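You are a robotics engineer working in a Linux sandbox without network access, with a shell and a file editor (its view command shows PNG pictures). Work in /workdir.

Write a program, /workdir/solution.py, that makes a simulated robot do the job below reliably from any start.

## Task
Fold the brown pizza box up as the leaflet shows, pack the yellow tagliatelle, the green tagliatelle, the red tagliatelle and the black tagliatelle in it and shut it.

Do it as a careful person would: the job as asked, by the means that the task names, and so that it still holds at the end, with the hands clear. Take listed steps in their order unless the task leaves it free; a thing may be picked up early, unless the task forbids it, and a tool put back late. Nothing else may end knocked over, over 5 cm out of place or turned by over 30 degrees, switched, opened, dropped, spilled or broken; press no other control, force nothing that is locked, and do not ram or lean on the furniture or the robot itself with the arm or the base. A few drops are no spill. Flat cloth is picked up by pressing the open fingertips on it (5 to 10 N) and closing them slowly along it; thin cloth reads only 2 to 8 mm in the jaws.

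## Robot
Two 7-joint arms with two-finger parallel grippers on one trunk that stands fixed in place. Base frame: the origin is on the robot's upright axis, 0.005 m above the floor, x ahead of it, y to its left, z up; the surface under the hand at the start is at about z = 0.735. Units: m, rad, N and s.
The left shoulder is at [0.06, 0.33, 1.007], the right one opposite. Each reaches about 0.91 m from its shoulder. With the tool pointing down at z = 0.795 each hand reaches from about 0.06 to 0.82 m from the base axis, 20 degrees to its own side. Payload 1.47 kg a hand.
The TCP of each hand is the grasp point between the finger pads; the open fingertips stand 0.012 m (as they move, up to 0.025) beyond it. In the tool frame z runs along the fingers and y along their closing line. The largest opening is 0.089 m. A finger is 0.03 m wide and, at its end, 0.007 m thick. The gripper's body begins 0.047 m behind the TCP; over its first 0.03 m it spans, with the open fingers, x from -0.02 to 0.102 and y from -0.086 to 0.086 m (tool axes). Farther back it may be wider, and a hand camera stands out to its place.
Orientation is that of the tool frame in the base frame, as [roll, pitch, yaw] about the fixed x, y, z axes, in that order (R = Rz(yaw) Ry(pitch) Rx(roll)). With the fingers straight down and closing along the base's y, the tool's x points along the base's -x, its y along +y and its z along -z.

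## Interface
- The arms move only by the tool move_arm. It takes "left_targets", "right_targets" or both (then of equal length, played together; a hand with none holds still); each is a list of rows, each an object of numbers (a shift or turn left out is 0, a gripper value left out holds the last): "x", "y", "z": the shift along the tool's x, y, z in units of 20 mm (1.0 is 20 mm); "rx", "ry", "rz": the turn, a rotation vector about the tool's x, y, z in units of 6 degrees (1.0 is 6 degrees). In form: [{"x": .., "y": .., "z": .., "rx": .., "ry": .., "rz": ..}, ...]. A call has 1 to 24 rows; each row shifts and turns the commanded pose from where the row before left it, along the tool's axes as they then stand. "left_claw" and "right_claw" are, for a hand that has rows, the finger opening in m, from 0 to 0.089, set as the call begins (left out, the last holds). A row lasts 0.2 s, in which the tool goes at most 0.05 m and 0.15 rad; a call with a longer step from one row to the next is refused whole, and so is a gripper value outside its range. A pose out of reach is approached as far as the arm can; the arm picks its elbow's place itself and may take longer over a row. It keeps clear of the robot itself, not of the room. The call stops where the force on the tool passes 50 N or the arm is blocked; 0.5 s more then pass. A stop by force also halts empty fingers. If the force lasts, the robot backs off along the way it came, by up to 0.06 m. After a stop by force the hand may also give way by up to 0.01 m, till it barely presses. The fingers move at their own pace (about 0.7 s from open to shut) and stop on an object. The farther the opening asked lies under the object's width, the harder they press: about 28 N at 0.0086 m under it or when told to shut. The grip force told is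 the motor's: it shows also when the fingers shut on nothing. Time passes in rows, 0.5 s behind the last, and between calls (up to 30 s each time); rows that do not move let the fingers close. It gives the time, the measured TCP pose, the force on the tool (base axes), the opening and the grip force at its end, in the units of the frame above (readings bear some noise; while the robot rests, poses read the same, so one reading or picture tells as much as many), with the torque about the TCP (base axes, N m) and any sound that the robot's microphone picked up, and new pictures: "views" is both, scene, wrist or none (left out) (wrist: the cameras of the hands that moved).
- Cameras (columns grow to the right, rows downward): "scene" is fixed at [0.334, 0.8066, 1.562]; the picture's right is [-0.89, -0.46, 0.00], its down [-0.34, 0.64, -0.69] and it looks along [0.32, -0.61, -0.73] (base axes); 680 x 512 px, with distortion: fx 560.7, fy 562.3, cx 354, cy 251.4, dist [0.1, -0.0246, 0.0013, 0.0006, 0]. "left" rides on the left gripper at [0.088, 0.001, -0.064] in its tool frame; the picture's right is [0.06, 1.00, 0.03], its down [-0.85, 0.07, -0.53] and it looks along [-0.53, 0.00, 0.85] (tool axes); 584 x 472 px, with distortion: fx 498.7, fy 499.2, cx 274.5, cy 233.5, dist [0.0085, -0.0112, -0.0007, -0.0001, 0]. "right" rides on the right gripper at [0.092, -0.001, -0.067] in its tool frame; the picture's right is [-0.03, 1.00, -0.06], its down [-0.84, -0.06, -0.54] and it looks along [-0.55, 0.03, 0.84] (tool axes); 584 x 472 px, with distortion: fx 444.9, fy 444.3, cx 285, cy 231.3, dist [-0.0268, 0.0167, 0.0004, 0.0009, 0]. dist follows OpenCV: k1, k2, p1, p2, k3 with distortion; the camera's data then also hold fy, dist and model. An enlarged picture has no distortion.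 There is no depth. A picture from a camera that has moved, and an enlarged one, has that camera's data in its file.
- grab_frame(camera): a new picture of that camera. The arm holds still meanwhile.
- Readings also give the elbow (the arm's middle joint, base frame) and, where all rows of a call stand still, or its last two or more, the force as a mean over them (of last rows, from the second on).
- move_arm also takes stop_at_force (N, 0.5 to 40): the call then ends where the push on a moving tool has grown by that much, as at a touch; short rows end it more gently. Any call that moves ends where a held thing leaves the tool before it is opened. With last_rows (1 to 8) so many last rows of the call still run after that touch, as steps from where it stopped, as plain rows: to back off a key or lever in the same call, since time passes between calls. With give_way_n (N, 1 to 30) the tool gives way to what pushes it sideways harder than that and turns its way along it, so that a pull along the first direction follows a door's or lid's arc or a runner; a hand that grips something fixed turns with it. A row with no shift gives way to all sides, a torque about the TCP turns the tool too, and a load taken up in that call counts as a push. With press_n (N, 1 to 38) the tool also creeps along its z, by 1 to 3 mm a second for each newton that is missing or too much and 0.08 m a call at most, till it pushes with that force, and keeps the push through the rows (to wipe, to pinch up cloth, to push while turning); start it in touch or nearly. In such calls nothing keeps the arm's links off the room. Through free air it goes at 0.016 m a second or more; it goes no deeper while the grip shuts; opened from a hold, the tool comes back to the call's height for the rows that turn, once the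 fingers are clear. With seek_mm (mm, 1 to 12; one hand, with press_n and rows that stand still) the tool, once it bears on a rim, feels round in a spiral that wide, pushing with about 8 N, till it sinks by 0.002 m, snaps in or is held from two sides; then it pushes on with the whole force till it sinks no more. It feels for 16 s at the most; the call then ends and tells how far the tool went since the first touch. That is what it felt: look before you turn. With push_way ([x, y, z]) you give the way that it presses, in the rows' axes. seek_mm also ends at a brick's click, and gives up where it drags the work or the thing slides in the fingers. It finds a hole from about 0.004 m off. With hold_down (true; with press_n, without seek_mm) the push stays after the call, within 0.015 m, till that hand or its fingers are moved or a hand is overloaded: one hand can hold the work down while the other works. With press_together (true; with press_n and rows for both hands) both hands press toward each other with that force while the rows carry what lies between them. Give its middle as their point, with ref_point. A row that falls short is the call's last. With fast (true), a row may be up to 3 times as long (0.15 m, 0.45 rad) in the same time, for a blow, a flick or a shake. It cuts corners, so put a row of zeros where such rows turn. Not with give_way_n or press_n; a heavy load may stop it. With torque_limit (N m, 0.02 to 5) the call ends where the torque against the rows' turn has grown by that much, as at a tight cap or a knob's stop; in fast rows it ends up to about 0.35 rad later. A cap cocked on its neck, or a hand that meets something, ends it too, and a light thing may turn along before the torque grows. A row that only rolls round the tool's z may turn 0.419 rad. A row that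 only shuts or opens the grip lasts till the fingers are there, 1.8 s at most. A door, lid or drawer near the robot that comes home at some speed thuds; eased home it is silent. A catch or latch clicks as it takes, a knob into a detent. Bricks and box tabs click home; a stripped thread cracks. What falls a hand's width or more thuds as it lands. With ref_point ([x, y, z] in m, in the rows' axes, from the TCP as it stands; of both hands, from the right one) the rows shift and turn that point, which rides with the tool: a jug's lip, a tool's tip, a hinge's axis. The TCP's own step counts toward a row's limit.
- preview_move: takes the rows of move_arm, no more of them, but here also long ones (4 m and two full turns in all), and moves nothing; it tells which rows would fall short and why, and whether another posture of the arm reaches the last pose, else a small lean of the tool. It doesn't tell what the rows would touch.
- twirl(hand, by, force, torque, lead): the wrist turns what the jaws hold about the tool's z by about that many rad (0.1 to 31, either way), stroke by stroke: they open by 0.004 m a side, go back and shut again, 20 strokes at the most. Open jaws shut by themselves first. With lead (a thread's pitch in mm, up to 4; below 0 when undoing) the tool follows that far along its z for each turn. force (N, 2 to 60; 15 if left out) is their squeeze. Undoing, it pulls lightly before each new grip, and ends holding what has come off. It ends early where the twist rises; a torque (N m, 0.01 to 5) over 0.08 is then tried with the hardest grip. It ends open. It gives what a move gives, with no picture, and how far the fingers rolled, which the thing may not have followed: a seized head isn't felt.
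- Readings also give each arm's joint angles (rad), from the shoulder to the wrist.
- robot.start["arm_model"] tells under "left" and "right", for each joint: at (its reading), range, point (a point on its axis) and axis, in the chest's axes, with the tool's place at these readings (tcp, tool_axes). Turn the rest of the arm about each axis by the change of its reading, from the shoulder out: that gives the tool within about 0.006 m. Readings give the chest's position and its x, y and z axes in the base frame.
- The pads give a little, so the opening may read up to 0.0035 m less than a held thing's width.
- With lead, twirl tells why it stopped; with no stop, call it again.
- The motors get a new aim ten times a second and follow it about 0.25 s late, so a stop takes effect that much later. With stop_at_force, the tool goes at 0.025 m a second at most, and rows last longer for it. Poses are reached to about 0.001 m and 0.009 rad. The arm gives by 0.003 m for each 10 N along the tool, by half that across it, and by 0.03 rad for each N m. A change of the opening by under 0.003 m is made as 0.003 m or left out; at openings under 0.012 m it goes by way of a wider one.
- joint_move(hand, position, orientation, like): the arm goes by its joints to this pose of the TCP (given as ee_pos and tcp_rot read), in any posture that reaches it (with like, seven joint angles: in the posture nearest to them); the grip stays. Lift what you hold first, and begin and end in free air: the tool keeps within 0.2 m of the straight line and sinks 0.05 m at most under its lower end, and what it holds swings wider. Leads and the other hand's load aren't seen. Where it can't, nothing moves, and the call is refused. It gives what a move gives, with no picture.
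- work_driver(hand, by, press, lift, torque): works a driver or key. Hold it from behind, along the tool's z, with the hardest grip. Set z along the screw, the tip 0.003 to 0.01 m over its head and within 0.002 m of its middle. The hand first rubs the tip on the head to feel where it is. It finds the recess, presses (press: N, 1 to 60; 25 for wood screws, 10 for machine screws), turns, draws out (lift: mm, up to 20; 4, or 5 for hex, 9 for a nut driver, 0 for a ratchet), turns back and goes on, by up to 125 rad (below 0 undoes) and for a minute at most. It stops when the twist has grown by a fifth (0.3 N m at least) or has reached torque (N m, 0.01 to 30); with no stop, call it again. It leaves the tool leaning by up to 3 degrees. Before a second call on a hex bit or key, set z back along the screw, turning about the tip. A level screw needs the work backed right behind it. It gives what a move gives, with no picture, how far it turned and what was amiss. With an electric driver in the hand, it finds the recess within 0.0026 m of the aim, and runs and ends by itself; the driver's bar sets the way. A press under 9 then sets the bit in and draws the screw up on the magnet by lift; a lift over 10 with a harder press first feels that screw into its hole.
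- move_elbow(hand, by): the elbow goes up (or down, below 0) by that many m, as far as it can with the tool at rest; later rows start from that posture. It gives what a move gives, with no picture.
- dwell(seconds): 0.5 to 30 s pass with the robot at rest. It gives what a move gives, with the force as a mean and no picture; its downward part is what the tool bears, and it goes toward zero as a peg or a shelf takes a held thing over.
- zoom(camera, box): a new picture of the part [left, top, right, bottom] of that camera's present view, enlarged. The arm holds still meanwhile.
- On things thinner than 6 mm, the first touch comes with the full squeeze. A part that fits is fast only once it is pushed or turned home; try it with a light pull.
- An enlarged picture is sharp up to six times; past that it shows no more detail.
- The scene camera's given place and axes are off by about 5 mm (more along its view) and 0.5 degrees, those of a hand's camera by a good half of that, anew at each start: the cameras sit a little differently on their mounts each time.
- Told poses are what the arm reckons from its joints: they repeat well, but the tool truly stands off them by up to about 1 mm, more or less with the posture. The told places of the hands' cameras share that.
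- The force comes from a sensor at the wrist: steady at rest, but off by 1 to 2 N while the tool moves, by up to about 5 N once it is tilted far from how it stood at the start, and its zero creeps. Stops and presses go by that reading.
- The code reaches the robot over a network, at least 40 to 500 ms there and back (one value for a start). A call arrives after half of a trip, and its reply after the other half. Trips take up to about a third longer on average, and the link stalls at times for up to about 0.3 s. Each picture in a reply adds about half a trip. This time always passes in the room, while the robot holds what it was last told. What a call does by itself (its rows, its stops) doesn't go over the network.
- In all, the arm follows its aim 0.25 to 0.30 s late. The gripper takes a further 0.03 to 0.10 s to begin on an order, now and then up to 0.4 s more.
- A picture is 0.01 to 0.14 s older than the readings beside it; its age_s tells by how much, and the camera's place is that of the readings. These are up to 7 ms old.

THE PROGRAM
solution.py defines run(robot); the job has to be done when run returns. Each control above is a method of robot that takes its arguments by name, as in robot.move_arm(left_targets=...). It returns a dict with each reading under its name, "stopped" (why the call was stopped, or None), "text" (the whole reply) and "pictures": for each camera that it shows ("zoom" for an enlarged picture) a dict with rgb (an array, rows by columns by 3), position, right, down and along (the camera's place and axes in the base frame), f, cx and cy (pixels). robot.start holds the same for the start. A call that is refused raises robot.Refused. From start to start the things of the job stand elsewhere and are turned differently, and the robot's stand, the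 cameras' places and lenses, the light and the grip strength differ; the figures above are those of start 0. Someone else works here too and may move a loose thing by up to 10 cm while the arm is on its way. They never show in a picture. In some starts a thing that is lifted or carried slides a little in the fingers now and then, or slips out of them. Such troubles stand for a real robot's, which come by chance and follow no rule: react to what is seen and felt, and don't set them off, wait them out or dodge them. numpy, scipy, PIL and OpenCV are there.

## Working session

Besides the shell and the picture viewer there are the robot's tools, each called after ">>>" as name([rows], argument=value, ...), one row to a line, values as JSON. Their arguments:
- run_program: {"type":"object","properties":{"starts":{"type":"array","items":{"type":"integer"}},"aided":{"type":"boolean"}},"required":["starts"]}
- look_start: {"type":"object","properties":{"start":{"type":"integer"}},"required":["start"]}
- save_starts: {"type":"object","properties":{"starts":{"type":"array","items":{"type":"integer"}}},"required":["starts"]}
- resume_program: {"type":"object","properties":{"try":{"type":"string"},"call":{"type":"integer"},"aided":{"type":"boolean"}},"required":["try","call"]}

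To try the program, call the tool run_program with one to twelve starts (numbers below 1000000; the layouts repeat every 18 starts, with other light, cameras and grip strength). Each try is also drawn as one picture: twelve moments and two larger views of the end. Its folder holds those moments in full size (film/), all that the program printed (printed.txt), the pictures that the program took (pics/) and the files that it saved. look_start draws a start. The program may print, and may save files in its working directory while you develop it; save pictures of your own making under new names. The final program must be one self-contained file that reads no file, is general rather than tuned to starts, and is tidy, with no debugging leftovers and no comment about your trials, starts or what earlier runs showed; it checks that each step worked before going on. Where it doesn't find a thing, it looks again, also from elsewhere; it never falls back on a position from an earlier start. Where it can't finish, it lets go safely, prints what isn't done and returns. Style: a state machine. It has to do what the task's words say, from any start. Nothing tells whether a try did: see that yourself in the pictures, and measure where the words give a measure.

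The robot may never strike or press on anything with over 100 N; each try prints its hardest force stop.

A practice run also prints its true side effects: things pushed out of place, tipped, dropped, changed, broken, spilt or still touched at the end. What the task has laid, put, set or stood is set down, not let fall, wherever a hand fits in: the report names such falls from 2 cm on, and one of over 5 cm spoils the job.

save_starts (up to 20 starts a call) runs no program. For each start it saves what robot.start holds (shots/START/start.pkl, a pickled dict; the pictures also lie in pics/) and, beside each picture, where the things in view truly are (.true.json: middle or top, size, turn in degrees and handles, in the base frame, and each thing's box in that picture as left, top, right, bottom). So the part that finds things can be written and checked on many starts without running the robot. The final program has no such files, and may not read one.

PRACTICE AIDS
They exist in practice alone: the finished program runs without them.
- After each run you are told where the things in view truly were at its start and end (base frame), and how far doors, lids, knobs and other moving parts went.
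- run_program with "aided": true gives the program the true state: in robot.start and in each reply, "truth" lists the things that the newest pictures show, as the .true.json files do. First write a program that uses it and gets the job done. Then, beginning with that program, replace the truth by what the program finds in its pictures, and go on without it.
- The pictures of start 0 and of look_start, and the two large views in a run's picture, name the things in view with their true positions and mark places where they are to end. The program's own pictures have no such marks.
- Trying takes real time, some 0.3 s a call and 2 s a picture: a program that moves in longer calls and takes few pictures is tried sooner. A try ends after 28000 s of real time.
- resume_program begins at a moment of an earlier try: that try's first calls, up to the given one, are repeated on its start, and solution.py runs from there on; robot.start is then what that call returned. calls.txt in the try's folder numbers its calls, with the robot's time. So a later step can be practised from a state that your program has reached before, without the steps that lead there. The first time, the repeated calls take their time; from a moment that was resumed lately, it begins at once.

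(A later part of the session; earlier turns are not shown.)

```bash
cd /workdir && cat -n src/e_job.py
```

```text
     1	# ---------------------------------------------------------------- the job
     2	
     3	BLANK_FOOTPRINT = ((140, -150, 150), (78, -201, 348), (18, -238, 0), (123, 150, 297))  # half width, front, back
     4	TRAY_FOOTPRINT = ((85, -90, 348), (20, -112, 0), (123, 150, 297))
     5	OVERHANG = 28.0
     6	SLIP = 0.1  # the share of a drag by which the card lags behind the fingers
     7	PRY_LINE = -60.0
     8	SLOTS = {"yellow": (31, 31), "green": (31, -31), "red": (-31, 31), "black": (-31, -31)}
     9	
    10	
    11	class Job(Bench):
    12	    """The steps. Each checks its result and raises Failed where it isn't there."""
    13	
    14	    def __init__(self, robot):
    15	        super().__init__(robot)
    16	        self.attempt = 0
    17	        self.slant, self.lid = 0.0, 35.0
    18	        self.blank_views, self.found = [], None
    19	        self.last_seen, self.packed = {}, {}
    20	
    21	    def survey(self):
    22	        """Finds the blank and the table's edge, and learns how the cameras sit."""
    23	        views = []
    24	        for aside in (0, 130, -130):
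    25	            views += [self.look(hand, vec(545, y + aside, TABLE_HEIGHT), downward(yaw, 10, X), 480, 250)
    26	                      for hand, y, yaw in ((self.left, 260, 8), (self.right, -190, 0))]
    27	            guess = search_box(views[-2:], BLANK_MARKS, Frame((560, 150, TABLE_HEIGHT), 0.0), 260, 70)
    28	            box, support = fit_box(views[-2:], BLANK_MARKS, guess, free_height=True)
    29	            if support >= 25 and find_table_edge(views, box.origin[2]):
    30	                break
    31	        else:
    32	            raise Failed("the flat box was not found")
    33	        self.box = box
    34	        self.blank_views = [self.look(self.left, *self.pose((0, y, 0), downward(yaw, 10, toward)), 400, 270)
    35	                            for y, yaw, toward in ((50, 90, Y), (130, 270, -Y))]
    36	        self.blank_views.append(self.look_down(self.right, self.box.world((0, -110, 0)), 370))
    37	        guess = search_box(self.blank_views, BLANK_MARKS, box, 120, 25)
    38	        if self.is_at(guess, 12, 3):
    39	            self.blank_views += views[-2:]
    40	        self.box, support = fit_box(self.blank_views, BLANK_MARKS, guess, [self.left.camera, self.right.camera], True)
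    41	        seen(self, 'survey', self.blank_views[1], self.box, BLANK_MARKS, support)  #D
    42	        keep('survey', views + self.blank_views[:3])  #D
    43	        if any(fit_box([view], BLANK_MARKS, self.box)[1] < 12 for view in self.blank_views[:3]):
    44	            raise Failed("the views of the flat box do not agree")
    45	        self.found = self.box
    46	        self.survey_views = views + self.blank_views[:3]
    47	        self.edge = find_table_edge(self.survey_views, self.box.origin[2])
    48	
    49	    def slide(self):
    50	        """Draws the blank to where both hands reach it, with its near side over the table's edge."""
    51	        left, right = self.left, self.right
    52	        inset = SIDE_HINGE + SIDE_HEIGHT - OVERHANG
    53	        way = self.plan_shift(
    54	            [Frame(self.edge.world((inset, y, 0)), self.edge.yaw) for y in range(0, 420, 5)], BLANK_FOOTPRINT,
    55	            [(left, (160, PRY_LINE, 0), downward(0)), (right, (0, PRY_LINE, 0), downward(0))])
    56	        back = min(((x, y, 0) for y in (215, 170, 120) for x in (0, 25, 50)),
    57	                   key=lambda point: max(0, 40 - self.edge.local(self.box.world(point))[0]))
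    58	        front = (0, -170, 0)
    59	        ends = [frame.world(front) - 15 * Z for frame in (self.box, way[-1])]
    60	        home = right.homeward(ends[0])
    61	        yaw = bearing(*home[:2])
    62	        leaning = self.box.axes.T @ downward(yaw, right.least_lean(ends, yaw, home), home)
    63	        runs = np.linalg.norm(way[-1].world([back, front]) - self.box.world([back, front]), axis=1) + 1
    64	        forces = 5 + 12 * runs / runs.max()
    65	        self.hover(left, vec(*back) + 20 * Z, downward(90), 130)
    66	        if not left.feel(-35 * Z):
    67	            raise Failed("the card was not felt")
    68	        for frame in (self.sighted, self.found, *way):
    69	            frame.origin[2] = left.tip[2] - CARD
    70	        note(self, 'card', left)  #D
    71	        left.bear_down(forces[0], 6)
    72	        self.hold(right, front[:2], leaning, forces[1], 130)
    73	        beyond = Frame(way[-1].origin + SLIP * (way[-1].origin - self.box.origin),
    74	                       way[-1].yaw + SLIP * (way[-1].yaw - self.box.yaw))
    75	        grips = {hand: (self.box.local(hand.aim_tip), self.box.axes.T @ hand.aim_axes) for hand in (left, right)}
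    76	        self.link.play({hand: hand.path([(frame.world(grip), frame.axes @ axes) for frame in way + [beyond]])
    77	                        for hand, (grip, axes) in grips.items()})
    78	        note(self, 'slid', left, right)  #D
    79	        self.box = way[-1]
    80	        self.let_go(60)
    81	        left.lift_off()
    82	        self.found, _ = fit_box(self.blank_views, BLANK_MARKS, self.found, [left.camera, right.camera])
    83	        self.edge = find_table_edge(self.survey_views, self.box.origin[2])
    84	        self.locate(self.look_at_lid, BLANK_MARKS)
    85	        if not self.is_at(way[-1], 10, 2.5):
    86	            raise Failed("the flat box did not come along")
    87	
    88	    def raise_side(self, side):
    89	        """Folds a side wall so far over that it springs back to upright."""
    90	        hand, axes, hinge, out = self.left, downward(0), vec(SIDE_HINGE * side, PRY_LINE, 0), side * X
    91	        if not self.holds(self.right):
    92	            self.hold(self.right, (0, PRY_LINE), downward(0, 35, -Y), 34, 60)
    93	        self.locate(self.look_at_lid, LID_MARKS)
    94	        force = (21 if side > 0 else 14) + 2 * self.attempt
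    95	        if not self.pry(hand, hinge, out, SIDE_HEIGHT, axes, HALF_FINGER, force, 54):
    96	            raise Failed("a side slipped off the finger")
    97	
    98	        def at(angle, slack=-4.0):
    99	            under = np.interp(angle, [35, 60, 90, 130], [9, 15, 15, 10])
   100	            radius, under = (SIDE_HEIGHT, under) if angle <= 90 else (SIDE_HEIGHT - under, 0)
   101	            across = radius * cos(angle) + 1.5 * sin(angle) + HALF_FINGER + slack
   102	            height = max(1.5, 1.5 + radius * sin(angle) - 1.5 * cos(angle) - under)
   103	            return self.pose(hinge + across * out + np.interp(angle, [40, 85], [0, 55]) * Y + height * Z, axes)
   104	
   105	        hand.travel([at(12, 5)])
   106	        hand.follow([at(a, np.interp(a, [15, 25, 50, 80], [-3, -9, -9, -4])) for a in (*span(12, 50, 5), *span(50, 140, 7.5))])
   107	        note(self, 'folded', hand)  #D
   108	        way = unit(hand.bearing_down() - 0.4 * self.box.axes @ out)
   109	        hand.press(way, 34, 10)
   110	        note(self, 'crushed', hand)  #D
   111	        height = self.box.local(hand.tip)[2]
   112	        hand.travel(hand.shifted(-36 * way), step=20)
   113	        hand.travel([at(a, 0) for a in span(130, 70, 14)] + [at(70, 8), self.pose((130 * side, 30, 100), axes)])
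   114	        note(self, 'side', hand)  #D
   115	        if height < 2 * CARD + 2:
   116	            raise Failed("a side was not under the finger")
   117	
   118	    def tuck_ear(self, side, end):
   119	        """Sweeps an ear from wherever it points round to the inside of its wall."""
   120	        hand = self.left
   121	        axes = downward(max(0, hand.heading(self.box.world((0, 130 * end, 0))) - self.box.yaw + 5))
   122	
   123	        def at(angle, slack=0.0, height=32.0):
   124	            along, behind = vec(-sin(angle) * side, cos(angle) * end, 0), vec(cos(angle) * side, sin(angle) * end, 0)
   125	            return vec(84 * side, 83 * end, height) + 38 * along + (HALF_FINGER + 1 + slack) * behind
   126	
   127	        self.hover(hand, at(-80, 12), axes, 85)
   128	        hand.follow([self.pose(at(a), axes) for a in span(-80, 170, 12)])
   129	        above = [at(60, 0, 74), (46 * side, 85 * end, 70)]
   130	        hand.travel([self.pose(point, axes) for point in [at(a) for a in span(170, 60, 20)] + above])
   131	        there = hand.feel(-25 * Z)
   132	        hand.travel([self.pose((40 * side, 85 * end, height), axes) for height in (51, 51, 51, 85)])
   133	        note(self, 'ear', hand)  #D
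   134	        if not there:
   135	            raise Failed("an ear did not stay folded in")
   136	
   137	    def back_ears(self):
   138	        self.locate(self.look_at_lid, LID_MARKS)
   139	        for side in (1, -1):
   140	            self.tuck_ear(side, 1)
   141	
   142	    def front_ears(self):
   143	        self.let_go()
   144	        self.hold(self.right, (0, -175), downward(0, 35, -Y), 18, 60)
   145	        self.locate(self.look_at_lid, LID_MARKS)
   146	        for side in (-1, 1):
   147	            self.tuck_ear(side, -1)
   148	
   149	    def front_axes(self, tilt=0.0):
   150	        """The right tool for the front wall: tilted about the crease, and leaning along it as its reach needs."""
   151	        return turn(Y, -self.slant) @ downward(180, tilt, -Y)
   152	
   153	    def at_front(self, y, z, tilt=0.0, x=0.0):
   154	        return self.pose((x, y, z + HALF_FINGER * sin(self.slant)), self.front_axes(tilt))
   155	
   156	    def pry_front(self):
   157	        hand = self.right
   158	        if not self.holds(self.left):
   159	            self.locate(self.look_at_lid, LID_MARKS)
   160	            self.hold(self.left, (0, 50), downward(10, 16, Y), 27)
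   161	        self.slant = hand.least_lean([self.box.world((0, -70, 5))], 0, self.box.axes @ -X)
   162	        self.hover(hand, (0, -220, 100), downward(0, 20, -Y), 70)
   163	        if not self.pry(hand, TOP_HINGE * Y, -Y, TOP_HINGE - FRONT_EDGE, self.front_axes(), TIP_THICKNESS,
   164	                        8 + 2.5 * self.attempt, 63):
   165	            raise Failed("the front wall slipped off the finger")
   166	
   167	    def raise_front(self):
   168	        """Swings the front wall up against the ears by the inner wall, and folds its top over them."""
   169	        hand = self.right
   170	
   171	        def wall(angle, slack=0.0):
   172	            tilt = np.interp(angle, [10, 28, 62, 100], [0, 30, 30, 0])
   173	            radius = np.interp(angle, [2, 10, 28, 45, 100], [110, 108, 98, 90, 87]) - 5 * self.attempt + slack
   174	            out, up = radius * vec(cos(angle), sin(angle)) + TIP_THICKNESS * vec(cos(tilt), -sin(tilt))
   175	            return self.at_front(FRONT_HINGE - out, max(1.5, up - np.interp(angle, [10, 45], [15, 5])), tilt)
   176	
   177	        def top(angle):
   178	            corner = np.interp(angle, [70, 110], [-1, 0]) * TIP_THICKNESS
   179	            return self.at_front(-88 + corner + 32 * sin(angle), 56 + 32 * cos(angle))
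   180	
   181	        tip, axes = wall(2, 14)
   182	        hand.travel([(tip + 35 * Z, axes), (tip, axes)])
   183	        zero = hand.force
   184	        note(self, 'free', hand)  #D
   185	        hand.follow([wall(a) for a in span(2, 100, 4)], step=12)
   186	        note(self, 'wall', hand)  #D
   187	        hand.follow([top(a) for a in span(30, 104, 7)])
   188	        note(self, 'top', hand)  #D
   189	        folded = (hand.force - zero)[2] > 2
   190	        hand.travel([top(80), top(40), self.at_front(-100, 112), self.at_front(-170, 112), self.at_front(-170, 80)], step=20)
   191	        note(self, 'released', hand)  #D
   192	        if not folded:
   193	            raise Failed("the front wall did not come up")
   194	
   195	    def roll_front(self):
   196	        """Closes the jaws round the front wall, so that the inner wall comes down over the ears."""
   197	        hand = self.right
   198	
   199	        def jaws(angle, back=0.0):
   200	            share = (angle - 60) / 120
   201	            outer = vec(-88.5, 28 - 8 * share)
   202	            inner = (vec(-84 + 3.5 * share, 60 - 5 * share) + 36 * vec(sin(angle), cos(angle))
   203	                     + 1.5 * vec(-cos(angle), sin(angle)))
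   204	            y, z = (outer + inner) / 2
   205	            return [self.at_front(y - back, z, bearing(*inner - outer))], np.linalg.norm(inner - outer)
   206	
   207	        hand.travel(*jaws(60, 48))
   208	        for angle in range(60, 166, 15):
   209	            hand.follow(*jaws(angle), step=6 if angle == 60 else 4)
   210	        note(self, 'vee', hand)  #D
   211	        hand.follow([self.at_front(-75, 18)], 32, step=4)
   212	        note(self, 'low', hand)  #D
   213	        if hand.tip[2] > self.level(38):
   214	            raise Failed("the inner wall did not come down")
   215	
   216	    def lock_tabs(self):
   217	        """Bears on the wall's top with the heel of the hand while a light pinch keeps the tabs over their slots."""
   218	        hand, heard = self.right, self.link.clicks
   219	        heeled = turn(Y, -45) @ downward(180)
   220	        for light in (7, 5, 8):
   221	            for opening, height in ((32, 27), (25, 28), (18, 31), (12, 34), (0, 35)):
   222	                hand.follow([self.pose((28, max(opening, 9) / 2 - 88, height), heeled)], opening, step=5 if opening > 30 else 1.5)
   223	            note(self, 'pinch', hand)  #D
   224	            hand.grip(light)
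   225	            hand.bear_down(35, 14)
   226	            note(self, 'borne', hand)  #D
   227	            if self.link.clicks > heard:
   228	                break
   229	        hand.press(hand.bearing_down(), 35, 8, opening=26)
   230	        hand.lift_off(70)
   231	        note(self, 'off', hand)  #D
   232	        if self.link.clicks == heard:
   233	            raise Failed("they did not click")
   234	
   235	    def pinch_front(self):
   236	        """Takes the tray by its front wall; gives the fingertips' pose in its frame."""
   237	        hand = self.right
   238	        self.slant = hand.least_lean([self.box.world((0, -83.5, 30))], 0, self.box.axes @ -X)
   239	        hand.go(*self.at_front(-83.5, 30), self.level(85), 32)
   240	        if not 2 * CARD < hand.grip(0) < 3 * CARD + 3:
   241	            self.drop_front()
   242	            raise Failed("the front wall is not in the jaws")
   243	        return self.box.local(hand.aim_tip), self.box.axes.T @ hand.aim_axes
   244	
   245	    def drop_front(self):
   246	        self.right.grip(32)
   247	        self.right.travel(self.right.shifted(60 * Z))
   248	
   249	    def draw_tray(self):
   250	        """Draws the tray by its front wall to where the left hand reaches round the lid."""
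   251	        left, right = self.left, self.right
   252	        way = self.plan_shift(
   253	            [Frame(self.edge.world((110, y, 0)), self.edge.yaw + yaw) for y in range(0, 420, 10) for yaw in range(0, 31, 5)],
   254	            TRAY_FOOTPRINT, [(left, *self.at_wing(1, 0, 370)), (left, vec(90, 360, 100), downward(180, 70, Y)),
   255	                             (right, (32, 32, 5), downward(0))])
   256	        if not self.holder:
   257	            self.locate(self.look_at_lid, LID_MARKS)
   258	        grip, axes = self.pinch_front()
   259	        self.let_go(70)
   260	        self.hover(left, (0, 200, 150), downward(40), 120)
   261	        right.follow([(frame.world(grip), frame.axes @ axes) for frame in way])
   262	        self.box = way[-1]
   263	        self.drop_front()
   264	        self.locate(self.look_at_lid, LID_MARKS)
   265	        if not self.is_at(way[-1], 15, 4):
   266	            raise Failed("the tray did not come along")
   267	
   268	    def seat_tabs(self):
   269	        hand = self.right
   270	        self.hover(hand, (0, -82, 63), downward(180), 75)
   271	        hand.bear_down(37, 14)
   272	        note(self, 'home', hand)  #D
   273	        height = self.box.local(hand.tip)[2]
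   274	        hand.lift_off(25)
   275	        if abs(height - WALL_HEIGHT - CARD) > 4:
   276	            raise Failed("the front wall's top was not felt")
   277	
   278	    def raise_back(self):
   279	        """Tips the tray to get a finger under the lid, and creases the back wall by it."""
   280	        left, right = self.left, self.right
   281	        self.locate(self.look_at_lid, LID_MARKS)
   282	        grip, axes = self.pinch_front()
   283	
   284	        def tipped(angle):
   285	            return self.pose(turn(X, angle) @ (grip + 88 * Y) - 88 * Y, turn(X, angle) @ axes)
   286	
   287	        def under(angle, back=0.0):
   288	            lean = np.interp(angle, [10, 90], [50, 15])
   289	            tool = downward(180, lean, Y)
   290	            return (BACK_HINGE + 260 * lid_axes(angle)[0] + BACK_THICKNESS * vec(0, cos(lean), -sin(lean))
   291	                    + 25 * tool[:, 2] + back * Y), tool
   292	
   293	        self.go_behind_lid()
   294	        self.hover(left, *under(8, 35), 100)
   295	        right.follow([tipped(a) for a in span(0, 9, 2)])
   296	        left.travel([self.pose(*under(8))])
   297	        note(self, 'under', left)  #D
   298	        right.follow([tipped(a) for a in span(9, 0, 2)])
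   299	        left.follow([self.pose(*under(a)) for a in span(8, 100, 5)], rest=3)
   300	        note(self, 'back', left, right)  #D
   301	        left.travel([self.pose(*under(a)) for a in span(100, 35, 6)] + [self.pose(*under(33, 60))], rest=3)
   302	        self.drop_front()
   303	        view = self.look_at_lid(80)
   304	
   305	        def likeness(angle):
   306	            points, normals = (LID_MARKS[:, 0] - BACK_HINGE) @ turn(X, -angle), LID_MARKS[:, 1] @ turn(X, -angle)
   307	            return view.contrast(self.box.world(points + BACK_HINGE), normals @ self.box.axes.T, 6)
   308	
   309	        self.lid = max(range(60), key=likeness)
   310	        note(self, f'lid {self.lid} {likeness(self.lid):.2f}')  #D
   311	        if self.lid < 20 or likeness(self.lid) < 0.2:
   312	            raise Failed("the back wall did not stay up")
   313	
   314	    def at_wing(self, side, angle, depth=265.0, radius=44.0):
   315	        up, inward = lid_axes(self.lid + 2)
   316	        out = side * X * cos(angle) + inward * sin(angle)
   317	        return BACK_HINGE + (depth - BACK_HINGE[1]) * up + WING_HINGE * side * X + radius * out, pointing(-up, out)
   318	
   319	    def hold_tray(self):
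   320	        if not self.holds(self.right):
   321	            self.locate(self.look_into_tray, RIM_MARKS)
   322	            self.go_behind_lid()
   323	            self.hold(self.right, (0, 20), downward(180, 28, -Y), 28)
   324	
   325	    def crease_wing(self, side):
   326	        """Takes a wing of the raised lid in the jaws and turns it inward."""
   327	        hand = self.left
   328	        self.hold_tray()
   329	
   330	        def at(*place):
   331	            return self.pose(*self.at_wing(side, *place))
   332	
   333	        hand.roll_for(*at(20, 370))
   334	        hand.travel([at(20, 370)], WIDE_OPEN)
   335	        hand.travel([at(20, 277)], step=25)
   336	        if not CARD / 2 < hand.grip(0) < 2 * CARD:
   337	            raise Failed("a wing is not in the jaws")
   338	        hand.follow([at(a) for a in span(20, 135, 7.5)])
   339	        note(self, 'wing', hand, self.right)  #D
   340	        hand.follow([at(a) for a in span(135, 70, 7.5)])
   341	        hand.grip(24)
   342	        hand.travel([at(70, 385, 55)], step=25)
   343	        note(self, 'out', hand)  #D
   344	
   345	    def set_wing(self, side):
   346	        """Squeezes a creased wing flat onto the lid, so that it springs back to square."""
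   347	        hand = self.left
   348	        self.hold_tray()
   349	
   350	        def jaws(angle, inner, outer, tilt=24.0, back=0.0):
   351	            up, inward = lid_axes(angle)
   352	            along, out = -up * cos(tilt) - side * X * sin(tilt), side * X * cos(tilt) - up * sin(tilt)
   353	            inner, outer = (out * across + inward * off for across, off in (inner, outer))
   354	            camera_side = np.cross(unit(inner - outer), along)
   355	            return self.pose(BACK_HINGE + (181 + back) * up + WING_HINGE * side * X + (inner + outer) / 2
   356	                             + HALF_FINGER * side * camera_side, pointing(along, camera_side))
   357	
   358	        def scoop(angle, back=0.0):
   359	            return jaws(angle, (15, 26), (-7, -3), 0, back)
   360	
   361	        hand.roll_for(*scoop(20, 110))
   362	        hand.travel([scoop(20, 110)], 36)
   363	        hand.travel([scoop(20)], step=25)
   364	        hand.follow([scoop(a) for a in span(20, 78, 6)])
   365	        hand.follow([jaws(78, (-3, 30), (-12, -2), 12), jaws(78, (-22, 30), (-22, -2))], 32, step=4)
   366	        hand.follow([jaws(78, (-26, 12), (-26, -2))], 14, step=4)
   367	        hand.follow([jaws(78, (-32, 12), (-32, -2))], step=4)
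   368	        hand.follow([jaws(78, (-32, 5), (-32, -2))], 0, rest=2)
   369	        note(self, 'crush', hand, self.right)  #D
   370	        width = hand.width
   371	        hand.follow([jaws(78, (-16, 34), (-16, -2))], 36, rest=1)
   372	        hand.travel([scoop(78), *(scoop(a) for a in span(78, 20, 6)), scoop(20, 110)])
   373	        note(self, 'out', hand)  #D
   374	        if not 1.5 * CARD < width < 4 * CARD:
   375	            raise Failed("a wing was not folded flat")
   376	
   377	    def crease_flap(self):
   378	        hand = self.left
   379	        self.hold_tray()
   380	
   381	        def at(lid, angle, radius=20.0):
   382	            along = lid_axes(lid + angle)[0]
   383	            return self.pose(BACK_HINGE + (WALL_HEIGHT + LID_LENGTH) * lid_axes(lid)[0] + radius * along,
   384	                             pointing(-along, X))
   385	
   386	        hand.travel([at(self.lid, 0, 80)], WIDE_OPEN)
   387	        hand.travel([at(self.lid, 0, 32)], step=25)
   388	        if not CARD / 2 < hand.grip(0) < 2 * CARD:
   389	            raise Failed("the lid's flap is not in the jaws")
   390	        hand.follow([at(a, 0) for a in span(self.lid, 22, 5)] + [at(22, a) for a in span(0, 110, 7.5)])
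   391	        note(self, 'flap', hand, self.right)  #D
   392	        hand.follow([at(22 + 12 * k, 110 - 55 * k) for k in span(0, 1, 1 / 8)])
   393	        hand.grip(24)
   394	        hand.travel([at(34, 55, 90), self.pose((0, 370, 220), downward(180, 10, Y))])
   395	        self.let_go(70)
   396	        note(self, 'out', hand)  #D
```

```bash
cd /workdir && cat src/f_pack.py src/g_run.py; cat dev/mk.py dev/final.py dev/hooks.py dev/sum.sh dev/calls.sh dev/ed.py
```

```text
    def find_nest(self, colour):
        """Looks down on where a nest was last seen, and failing that all over the table."""
        if colour not in self.last_seen:
            sightings = [nest for view in self.survey_views for nest in find_nests(view, colour, self.level(0))]
            self.last_seen[colour] = max(sightings, key=lambda nest: nest[2], default=[self.box.world((0, -200, 0))])[0]
        last = self.last_seen[colour]
        for place in [last] + [self.edge.world((x, y, 0)) for x, y in ((130, -80), (300, -40), (150, -320), (130, 120))]:
            view = self.look_down(self.right, place, 370)
            nests = [nest for nest in find_nests(view, colour, self.level(0)) if self.edge.local(nest[0])[0] > 0]
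            keep('nest', [view])  #D
            if nests:
                middle, width, _ = min(nests, key=lambda nest: np.linalg.norm(nest[0] - last))
                self.last_seen[colour] = middle
                return middle, width, view
        raise Failed(f"the {colour} tagliatelle was not found")

    def meets_box(self, points):
        x, y, z = np.moveaxis(self.box.local(points), -1, 0)
        walls = (abs(np.maximum(abs(x), abs(y) - 2) - 82) < 6) & (z < 60)
        return walls | ((abs(x) < 85) & (abs(y - 195) < 105) & (z < y - 20))

    def plan_grasp(self, middle, opening, view):
        """The pose round a nest that leans least and keeps clearest of its neighbours, the box and taller things."""
        hand = self.right
        options = []
        for swing in range(-120, 121, 10):
            yaw = bearing(*hand.homeward(middle)[:2]) + swing
            toward = vec(cos(yaw), sin(yaw), 0)
            lean = hand.least_lean([middle, middle + 70 * Z], yaw, toward)
            axes = downward(yaw, lean, toward)
            tip = vec(*middle[:2], self.level(8 + tip_droop(axes)))
            cost = lean + abs(swing) / 40 + (1000 if lean > 46 else 0)
            for margin, weight in ((1, 12), (6, 3), (14, 1)):
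                points = tip + hull(opening, margin) @ axes.T
                blocked = np.where(points[:, 2] < self.level(35), seen_blocked([view], self.edge, points),
                                   seen_blocked([view, *self.survey_views], self.edge, points))
                cost += weight * (blocked | self.meets_box(points)).sum()
            options.append((cost, tip, axes))
        log('grasp', fm(middle), ' '.join(f'{o[0]:.0f}' for o in options))  #D
        return min(options, key=lambda option: option[0])[1:]

    def pick_nest(self, colour):
        hand = self.right
        middle, width, view = self.find_nest(colour)
        tip, axes = self.plan_grasp(middle, width + 20, view)
        hand.go(tip + 75 * Z, axes, self.level(230), width + 20)
        near = hand.view()
        keep('near', [near])  #D
        log('near', [(fm(n[0] - middle, 1), round(n[1] - width), round(n[2], 2)) for n in find_nests(near, colour, self.level(0))], nest_err(self, middle), round(width))  #D
        if not any(np.linalg.norm(nest[0] - middle) < 9 for nest in find_nests(near, colour, self.level(0))):
            raise Failed(f"the {colour} tagliatelle is no longer where it was seen")
        hand.travel([(tip + 32 * Z, axes)])
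        if hand.feel(-32 * Z, 4.0) and hand.tip[2] > tip[2] + 6:
            raise Failed(f"the fingers did not get round the {colour} tagliatelle")
        for opening in np.arange(width - 1, 35, -3.1):
            hand.grip(opening)
            if hand.squeeze > 2.5:
                hand.carrying = True
                note(self, f'grip {opening:.1f} {float(hand.read("grasp_force")):.0f}N', hand)  #D
                return
        raise Failed(f"the {colour} tagliatelle is not in the jaws")

    def place_nest(self, colour):
        """Carries the nest in the jaws just over the wall and sets it down in its corner."""
        hand = self.right
        self.locate(self.look_into_tray, RIM_MARKS)
        others = [place[:2] for name, place in self.packed.items() if name != colour]
        slot = max((SLOTS[colour] + vec(x, y) for x in range(-6, 7, 2) for y in range(-6, 7, 2)),
                   key=lambda slot: min([64] + [np.linalg.norm(slot - other) for other in others])
                   - 0.3 * np.linalg.norm(slot - SLOTS[colour]))
        tip = self.box.world((*slot, 74))
        now, home = hand.wrist_turn(hand.aim_tip, hand.aim_axes), hand.homeward(tip)
        yaw = min((self.box.yaw + yaw for yaw in range(45, 360, 90)),
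                  key=lambda yaw: abs(hand.wrist_turn(tip, downward(yaw)) - now) + 40 * cos(yaw - hand.heading(tip)))
        axes = downward(yaw, hand.least_lean([tip, tip - 70 * Z], yaw, home), home)
        droop = 28 * np.linalg.norm(axes[2] - hand.aim_axes[2])
        lifted = vec(*hand.aim_tip[:2], tip[2] + droop)
        hand.follow([(lifted, hand.aim_axes), (tip + droop * Z, axes)], step=25)
        if hand.squeeze > 1:
            hand.feel(-(72 + droop) * Z, 3.0, 3.0)
        note(self, 'down', hand)  #D
        self.last_seen[colour] = vec(*hand.tip[:2], self.level(NEST_HEIGHT / 2))
        if hand.squeeze <= 1:
            hand.carrying = False
            raise Failed(f"the {colour} tagliatelle slipped from the jaws")
        seated = hand.tip[2] < self.level(22 + droop)
        hand.carrying = False
        hand.grip(hand.width + 9)
        hand.travel(hand.shifted(70 * Z), step=20)
        self.hover(hand, (-20, -210, 150), self.box.axes.T @ axes, 130, WIDE_OPEN)
        view = self.locate(self.look_into_tray, RIM_MARKS)
        place = find_in_tray(view, colour, self.box)
        log('placed', slot, place, nest_err(self, self.box.world((*slot, 0))))  #D
        if place is None or not seated:
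            raise Failed(f"the {colour} tagliatelle does not lie in the tray")
        self.packed[colour] = place

    def shut_lid(self):
        """The left hand swings the lid over and bears on it; the right one tucks the flap in behind the front wall."""
        left, right = self.left, self.right
        self.locate(self.look_into_tray, RIM_MARKS)
        hinge = BACK_HINGE + WALL_HEIGHT * Z
        tucking = downward(0, 45, -Y)

        def under(angle):
            up, inward = lid_axes(angle)
            return self.pose(BACK_HINGE + 203 * up - 11 * inward, downward(180, np.interp(angle, [20, 90], [50, 45]), Y))

        def over(angle, radius=36.0, push=0.0):
            axes = downward(180, np.interp(angle, [90, 100, 160], [45, 50, 20]), Y)
            up, inward = lid_axes(angle)
            return self.pose(hinge + radius * up + (push - 1.5 - TIP_THICKNESS * abs(axes[:, 1] @ inward)) * inward, axes)

        def flap(angle, fold, push=0.0):
            along, inward = lid_axes(angle + fold)
            return self.pose(hinge + (LID_LENGTH + 1.5) * lid_axes(angle)[0] + 23 * along + (push - 1.5) * inward
                             - TIP_THICKNESS * tucking[:, 1], tucking)

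        self.hover(right, (0, -110, 40), downward(0, 40, -Y), 100)
        right.travel([self.pose((0, -95, 40), downward(0, 40, -Y))])
        self.go_behind_lid()
        left.travel([self.pose((0, 370, 100), downward(180, 50, Y)), under(18)], 0.0)
        left.follow([under(a) for a in span(18, 88, 6)])
        note(self, 'upright', left, right)  #D
        left.follow([over(100, 150), over(105, 90), over(110, 40)], step=12)
        note(self, 'down', left, right)  #D
        left.follow([over(a, push=2) for a in span(110, 145, 5)])
        note(self, '145', left, right)  #D
        right.travel([self.pose((0, -170, 60), tucking), self.pose((0, -170, 140), tucking)])
        left.follow([over(a, push=4) for a in span(145, 158, 4)], rest=1)
        note(self, '158', left)  #D
        left.follow(left.shifted((over(158)[0] - left.tip) * Z), rest=1)
        note(self, '158', left)  #D
        right.travel([flap(158, 54, -25)])
        right.follow([flap(158, fold) for fold in span(50, 80, 7)], step=8)
        note(self, 'flap', left, right)  #D
        for stage in (0, 1, 2):
            ways = [[np.interp(k, [0, 1, 2, 3], values) for values in ([158, 158, 164, 168], [80, 108, 106, 103], [0, 3, 3, 3])]
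                    for k in span(stage, stage + 1, 0.2)]
            self.link.play({left: left.path([over(angle, push=2 + 2 * push) for angle, _, push in ways]),
                            right: right.path([flap(*way) for way in ways])})
            note(self, 'flap', left, right)  #D
        pressing = downward(0, 20, -Y)
        right.travel([self.pose((0, -105, 70), tucking), self.pose((0, -100, 125), pressing), self.pose((0, -55, 120), pressing)])
        note(self, 'off', left, right)  #D
        right.follow([self.pose((0, -58, 62), pressing)], step=5)
        note(self, 'down', left, right)  #D
        left.loaded = True
        left.travel(left.shifted(70 * Z))
        right.follow([self.pose((0, -58, 56), pressing)], step=2)
        note(self, 'flush', right)  #D
        right.loaded = True
        right.travel(right.shifted(60 * Z), step=10)
        note(self, 'end')  #D

    def check_shut(self):
        """Sees, with the hands clear, that the lid hides the nests and stands out nowhere beyond the walls."""
        self.hover(self.right, (0, -220, 160), downward(0, 20, -Y), 130)
        view = self.look_into_tray()
        keep('shut', [view])  #D
        lines = np.moveaxis(np.mgrid[-66:67:132, -150:200, 56:57], 0, -1)
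        length = (view.at(view.red > 0.17, self.box.world(lines)) > 0.5).sum() / 2
        _, behind, above = self.box.local(view.place)
        log('shut length', length, round(178 + (behind - 88) * 56 / above), [find_in_tray(view, colour, self.box) for colour in SLOTS])  #D
        if length > 184 + (behind - 88) * 56 / above or find_in_tray(view, "green", self.box) is not None:
            raise Failed("it stands open")


# ---------------------------------------------------------------- the state machine

DONE, GIVE_UP = "done", "give up"
State = namedtuple("State", "step on_success on_failure")
TRIES = 4


def state_table(job):
    """The states by name, in the leaflet's order. A state that fails leads to itself, or to the one that it names."""
    rows = [
        ("find the flat box", job.survey, None),
        ("draw the flat box into reach", job.slide, None),
        ("fold up the far side", partial(job.raise_side, 1), None),
        ("fold up the near side", partial(job.raise_side, -1), None),
        ("fold in the back ears", job.back_ears, None),
        ("fold in the front ears", job.front_ears, None),
        ("lift the front wall", job.pry_front, None),
        ("fold up the front wall", job.raise_front, "lift the front wall"),
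        ("roll the inner wall over", job.roll_front, "fold up the front wall"),
        ("lock the tabs", job.lock_tabs, "roll the inner wall over"),
        ("draw the tray into reach", job.draw_tray, None),
        ("press the tabs home", job.seat_tabs, "draw the tray into reach"),
        ("fold up the back wall", job.raise_back, None),
        ("crease the near wing", partial(job.crease_wing, -1), None),
        ("crease the far wing", partial(job.crease_wing, 1), None),
        ("fold in the far wing", partial(job.set_wing, 1), None),
        ("fold in the near wing", partial(job.set_wing, -1), None),
        ("fold in the flap", job.crease_flap, None),
    ]
    for colour in SLOTS:
        pick = f"pick up the {colour} tagliatelle"
        rows += [(pick, partial(job.pick_nest, colour), None),
                 (f"pack the {colour} tagliatelle", partial(job.place_nest, colour), pick)]
    rows += [("shut the lid", job.shut_lid, None), ("see that the lid stays shut", job.check_shut, "shut the lid")]
    followers = [name for name, _, _ in rows[1:]] + [DONE]
    return {name: State(step, follower, again or name) for (name, step, again), follower in zip(rows, followers)}


def run(robot):
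    robot = Spy(robot)  #D
    job = Job(robot)
    states = state_table(job)
    names, failures = list(states), Counter()
    name = names[0]
    name = names[begin(job)]  #D
    while name not in (DONE, GIVE_UP):
        state, job.attempt = states[name], failures[name]
        if entering(job, names.index(name), name): break  #D
        try:
            state.step()
            name = state.on_success
        except (Failed, robot.Refused) as reason:
            print(f"Could not {name}: {reason}.")
            log('FAILED', reason)  #D
            job.withdraw()
            failures[state.on_failure] += 1
            undone = names[names.index(name):]
            name = state.on_failure if failures[state.on_failure] < TRIES else GIVE_UP
            if sum(failures.values()) > MAXFAIL: break  #D
    if name == GIVE_UP:
        job.withdraw(for_good=True)
        print("Not done:", "; ".join(undone))
    ending(job, name)  #D
"""mk.py [until] [run:step[:as_step[:nth]] ...]"""
import sys,glob,base64,py_compile,os
os.chdir('/workdir');a=sys.argv[1:];res=[]
for x in a[1:]:
    r,st,*m=x.split(':')
    f=sorted(glob.glob(f'runs/{r}/state_{st}_*.pkl'),key=lambda x:int(x[:-4].split('_')[-1]))[int(m[1]) if len(m)>1 else 0];call=int(f[:-4].split('_')[-1])
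    res.append((int(m[0] if m else st),call,base64.b64encode(open(f,'rb').read()).decode()));print('resume',r,'call',call)
t=''.join(open(f).read() for f in ['src/a_head.py','src/c_eyes.py','src/b_arms.py','dev/hooks.py',*sorted(glob.glob('src/[d-z]_*.py'))])
open('solution.py','w').write(t+f"\nUNTIL={a[0] if a else 99}\nMAXFAIL={os.environ.get('MF',2)}\nRESUME={res!r}\n");py_compile.compile('solution.py',doraise=True);os.system('date')
"""builds the final solution.py"""
import glob,os,py_compile,re
os.chdir('/workdir')
t=''.join(open(f).read() for f in ['src/a_head.py','src/c_eyes.py','src/b_arms.py',*sorted(glob.glob('src/[d-z]_*.py'))])
t=''.join(l for l in t.splitlines(True) if not l.rstrip().endswith('#D'))
t=re.sub(r'\n+(# -{20})',r'\n\n\n\1',t)
open('solution.py','w').write(t);py_compile.compile('solution.py',doraise=True);os.system('wc solution.py;date')

# ================= dev hooks
import pickle
from PIL import Image
LOG=open('log.txt','w')
SH={'left side':'Ls','right side':'Rs','left front ear':'LFe','right front ear':'RFe','left back ear':'LBe','right back ear':'RBe','front wall':'F','wall top':'T','inner wall':'I','back wall':'B','lid':'Lid','left lid wing':'Lw','right lid wing':'Rw','lid flap':'Fl'}
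def log(*a):
    LOG.write(' '.join(str(x) for x in a)+'\n');LOG.flush()
def fm(v,n=0): return '('+' '.join(f'{x:.{n}f}' for x in v)+')'
LAST={};JOB=[None]
def tr(r,diff=False):
    o=''
    for t in r.get('truth',[]):
        if t['name']=='brown pizza box' and not(diff and np.abs(np.array([*t['centre'],t['yaw']/500,t['tilt']/1000])-LAST.get('b',0)).max()<0.0015):
            if diff: LAST['b']=np.array([*t['centre'],t['yaw']/500,t['tilt']/1000])
            o+=(err(JOB[0])+' ' if diff else f"box{fm(np.array(t['centre'])*1000)}{t['yaw']:.0f} ")+(f"tilt{t['tilt']} " if t['tilt'] else '')
    for t in sorted(r.get('truth',[]),key=lambda t:t['name']):
        if 'now' in t and abs(t['now']-(LAST.get(t['name'],0) if diff else 0))>1.4:
            if diff: LAST[t['name']]=t['now']
            o+=f"{SH.get(t['name'][16:],t['name'][16:])}={t['now']:.0f} "
    return o
def extra(r):
    e=[l for l in r['text'].split('\n') if not l.startswith(('t:','left_','right_','chest','left joints allow','right joints allow','stops so far'))]
    return ' '.join(x.replace('the force on the tool changed by as much as was asked','F|').split('|')[0][:170] for x in e)
CALLS=open('all.txt','w');NC=[0]
class Spy:
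    def __init__(s,robot): s._r=robot;s.start=robot.start;s.Refused=robot.Refused;s.last=robot.start
    def __getattr__(s,n):
        def f(**k):
            r=getattr(s._r,n)(**k);NC[0]+=1;s.last=r
            o=f"{NC[0]} {n} t{r.get('t')} "
            for h in('left','right'):
                if h+'_targets' in k and n=='move_arm':
                    o+=f"{h[0]}[{len(k[h+'_targets'])}] {fm(np.array(r[h+'_ee_pos'])*1000)} F{fm(r[h+'_force'],1)} w{r[h+'_gripper_width']*1000:.0f} q{fm(r[h+'_joint angles'],1)} "
                elif h+'_force' in r and np.linalg.norm(r[h+'_force'])>2: o+=f"{h[0]}F{fm(r[h+'_force'],1)} "
            CALLS.write(o+tr(r)+extra(r)+'\n');CALLS.flush()
            e=extra(r)
            if n=='move_arm' and e and not e.endswith('F') : log('   !',NC[0],e)
            return r
        return f
def note(job,tag,*hands):
    o=f"{NC[0]} t{job.link.reading['t']:.0f} {tag} "
    for h in hands: o+=f"{h.name[0]}{fm(job.box.local(h.tip),1)} F{fm(job.box.axes.T@(h.read('force') if h.loaded else h.force),1)} "+(f"w{h.width:.1f} " if h.width>0.5 else '')
    for h in (job.left,job.right):
        if h not in hands and np.linalg.norm(h.force-LAST.get(h.name,0))>4:
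            LAST[h.name]=h.force;o+=f"{h.name[0]}F{fm(job.box.axes.T@h.force)} "
    log(o+tr(job.link.robot.last,True))
def _proj(pic,P):
    P=P-np.array(pic['position'])*1000;return np.array([P@pic['right'],P@pic['down']])/(P@pic['along'])*pic['f']+[pic['cx'],pic['cy']]
def shot(job,name,at=(0,0,30),half=190):
    rb=job.link.robot
    if not hasattr(job,'_sc'): job._sc=rb.start.get('pictures',{}).get('scene') or rb.grab_frame(camera='scene')['pictures']['scene']
    P=job.box.world(at);u=_proj(job._sc,P);w=half/np.linalg.norm(P-np.array(job._sc['position'])*1000)*job._sc['f']
    r=rb.zoom(camera='scene',box=[int(max(0,u[0]-w)),int(max(0,u[1]-w*.75)),int(min(679,u[0]+w)),int(min(511,u[1]+w*.75))])
    Image.fromarray(r['pictures']['zoom']['rgb']).save(f's{NC[0]:03d}_{name}.png')
def true_box(r,z=None):
    T={t['name']:t for t in r['truth']};b=T['brown pizza box']
    return Frame([b['centre'][0]*1000,b['centre'][1]*1000,b['foot_top_z'][0]*1000 if z is None else z],b['yaw'])
import time
def err(job,box=None):
    box=box or job.box
    for r in (job.link.robot.last,job.link.reading):
        if any(t['name']=='brown pizza box' for t in r.get('truth',[])):
            t=true_box(r);return f"err{fm(box.local(t.origin)[:2],1)}{t.yaw-box.yaw:.1f}"
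    return ''
def seen(job,tag,view,box,marks,support):
    log(NC[0],tag,err(job,box),'moved',fm(job.box.local(box.origin)[:2]),f'{box.yaw-job.box.yaw:.1f} sup{support:.0f} c{view.contrast(box.world(marks[:, 0]), marks[:, 1] @ box.axes.T, 5):.2f}')
    pickle.dump((view.picture,view.camera.correction,view.camera.table_tint,box.origin,box.yaw,marks),open(f'v{NC[0]:03d}.pkl','wb'))
def keep(name,views):
    pickle.dump([(v.picture,v.camera.correction,v.camera.table_tint) for v in views],open(f'{name}{NC[0]:03d}.pkl','wb'))
def freeze(job):
    cams={id(job.left.camera):'left',id(job.right.camera):'right'}
    def enc(v):
        if isinstance(v,Frame): return ('F',v.origin,v.yaw)
        if isinstance(v,View): return ('V',{**v.picture,'rgb':cv2.imencode('.jpg',v.picture['rgb'],[1,93])[1].tobytes()},cams[id(v.camera)])
        if isinstance(v,Hand): return ('H',v.name)
        if isinstance(v,list): return ('L',[enc(x) for x in v])
        return ('P',v)
    d={k:enc(v) for k,v in vars(job).items() if k not in('link','left','right')}
    h={x.name:({k:v for k,v in vars(x).items() if k not in('link','camera')},vars(x.camera)) for x in(job.left,job.right)}
    return pickle.dumps((d,h,job.link.clicks))
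def thaw(job,data):
    d,h,job.link.clicks=pickle.loads(data)
    for x in(job.left,job.right): vars(x).update(h[x.name][0]);vars(x.camera).update(h[x.name][1])
    def dec(v):
        if v[0]=='F': return Frame(*v[1:])
        if v[0]=='V': return View({**v[1],'rgb':cv2.imdecode(np.frombuffer(v[1]['rgb'],np.uint8),1)},getattr(job,v[2]).camera)
        if v[0]=='H': return getattr(job,v[1])
        if v[0]=='L': return [dec(x) for x in v[1]]
        return v[1]
    vars(job).update({k:dec(v) for k,v in d.items()})
def nest_err(job,p):
    T=[np.array(t['centre'])*1000-p for t in job.link.robot.last.get('truth',[]) if 'tagliatelle' in t['name']]
    return 'true'+fm(job.box.axes.T@min(T,key=np.linalg.norm),1) if T else ''
T0=time.time()
def begin(s):
    import base64
    JOB[0]=s
    if not RESUME: return 0
    r=min(RESUME,key=lambda r:sum(np.linalg.norm(pickle.loads(base64.b64decode(r[2]))[1][h.name][0]['aim']-h.tcp) for h in(s.left,s.right)))
    NC[0]=r[1];thaw(s,base64.b64decode(r[2]));return r[0]
def entering(s,i,name):
    log('==',i,NC[0],name[-22:]);open(f'state_{i}_{NC[0]}.pkl','wb').write(freeze(s));return i==UNTIL
def ending(s,name):
    log('END',name,f'real{time.time()-T0:.0f}',tr(s.link.reading));shot(s,'end',(0,60,40),260)
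#!/bin/bash
# sum.sh run : failures and end of each start
for d in /workdir/runs/$1_start*; do echo "## $(basename $d)"; grep -B${2:-1} "FAILED" $d/log.txt | grep -v "^--" | cut -c1-170; grep "passed its limit\|blocked\|out of reach\|clear of" $d/log.txt | grep -v "short by 0.00[0-6] m and 0.0[0-5 ]" | sed "s/ hand out of reach, approached as far as the arm can//; s/ (1 is at the shoulder)//; s/(the readings.*//" | cut -c1-130 | head -6; tail -1 $d/log.txt | cut -c1-50; done
#!/bin/bash
# calls.sh rundir from to
awk -v a=$2 -v b=$3 '$1>=a && $1<=b' /workdir/runs/$1/all.txt | sed -E "s/ move_arm//; ${Q:-s/q\([^)]*\) //g;} s/[LR]Be=[-0-9]* //g; s/; the commanded.*//" | cut -c1-${W:-170}
class Ed:
    def __init__(s,n): s.p=f'/workdir/src/{n}.py' if '/' not in n else n;s.t=open(s.p).read()
    def r(s,a,b,n=1):
        assert s.t.count(a)>=1 and (n==0 or s.t.count(a)==n),(s.t.count(a),a)
        s.t=s.t.replace(a,b);open(s.p,'w').write(s.t);return s
    def between(s,a,b,new):
        i=s.t.index(a);j=s.t.index(b,i+1) if b else len(s.t)
        s.t=s.t[:i]+new+s.t[j:];open(s.p,'w').write(s.t);return s
```

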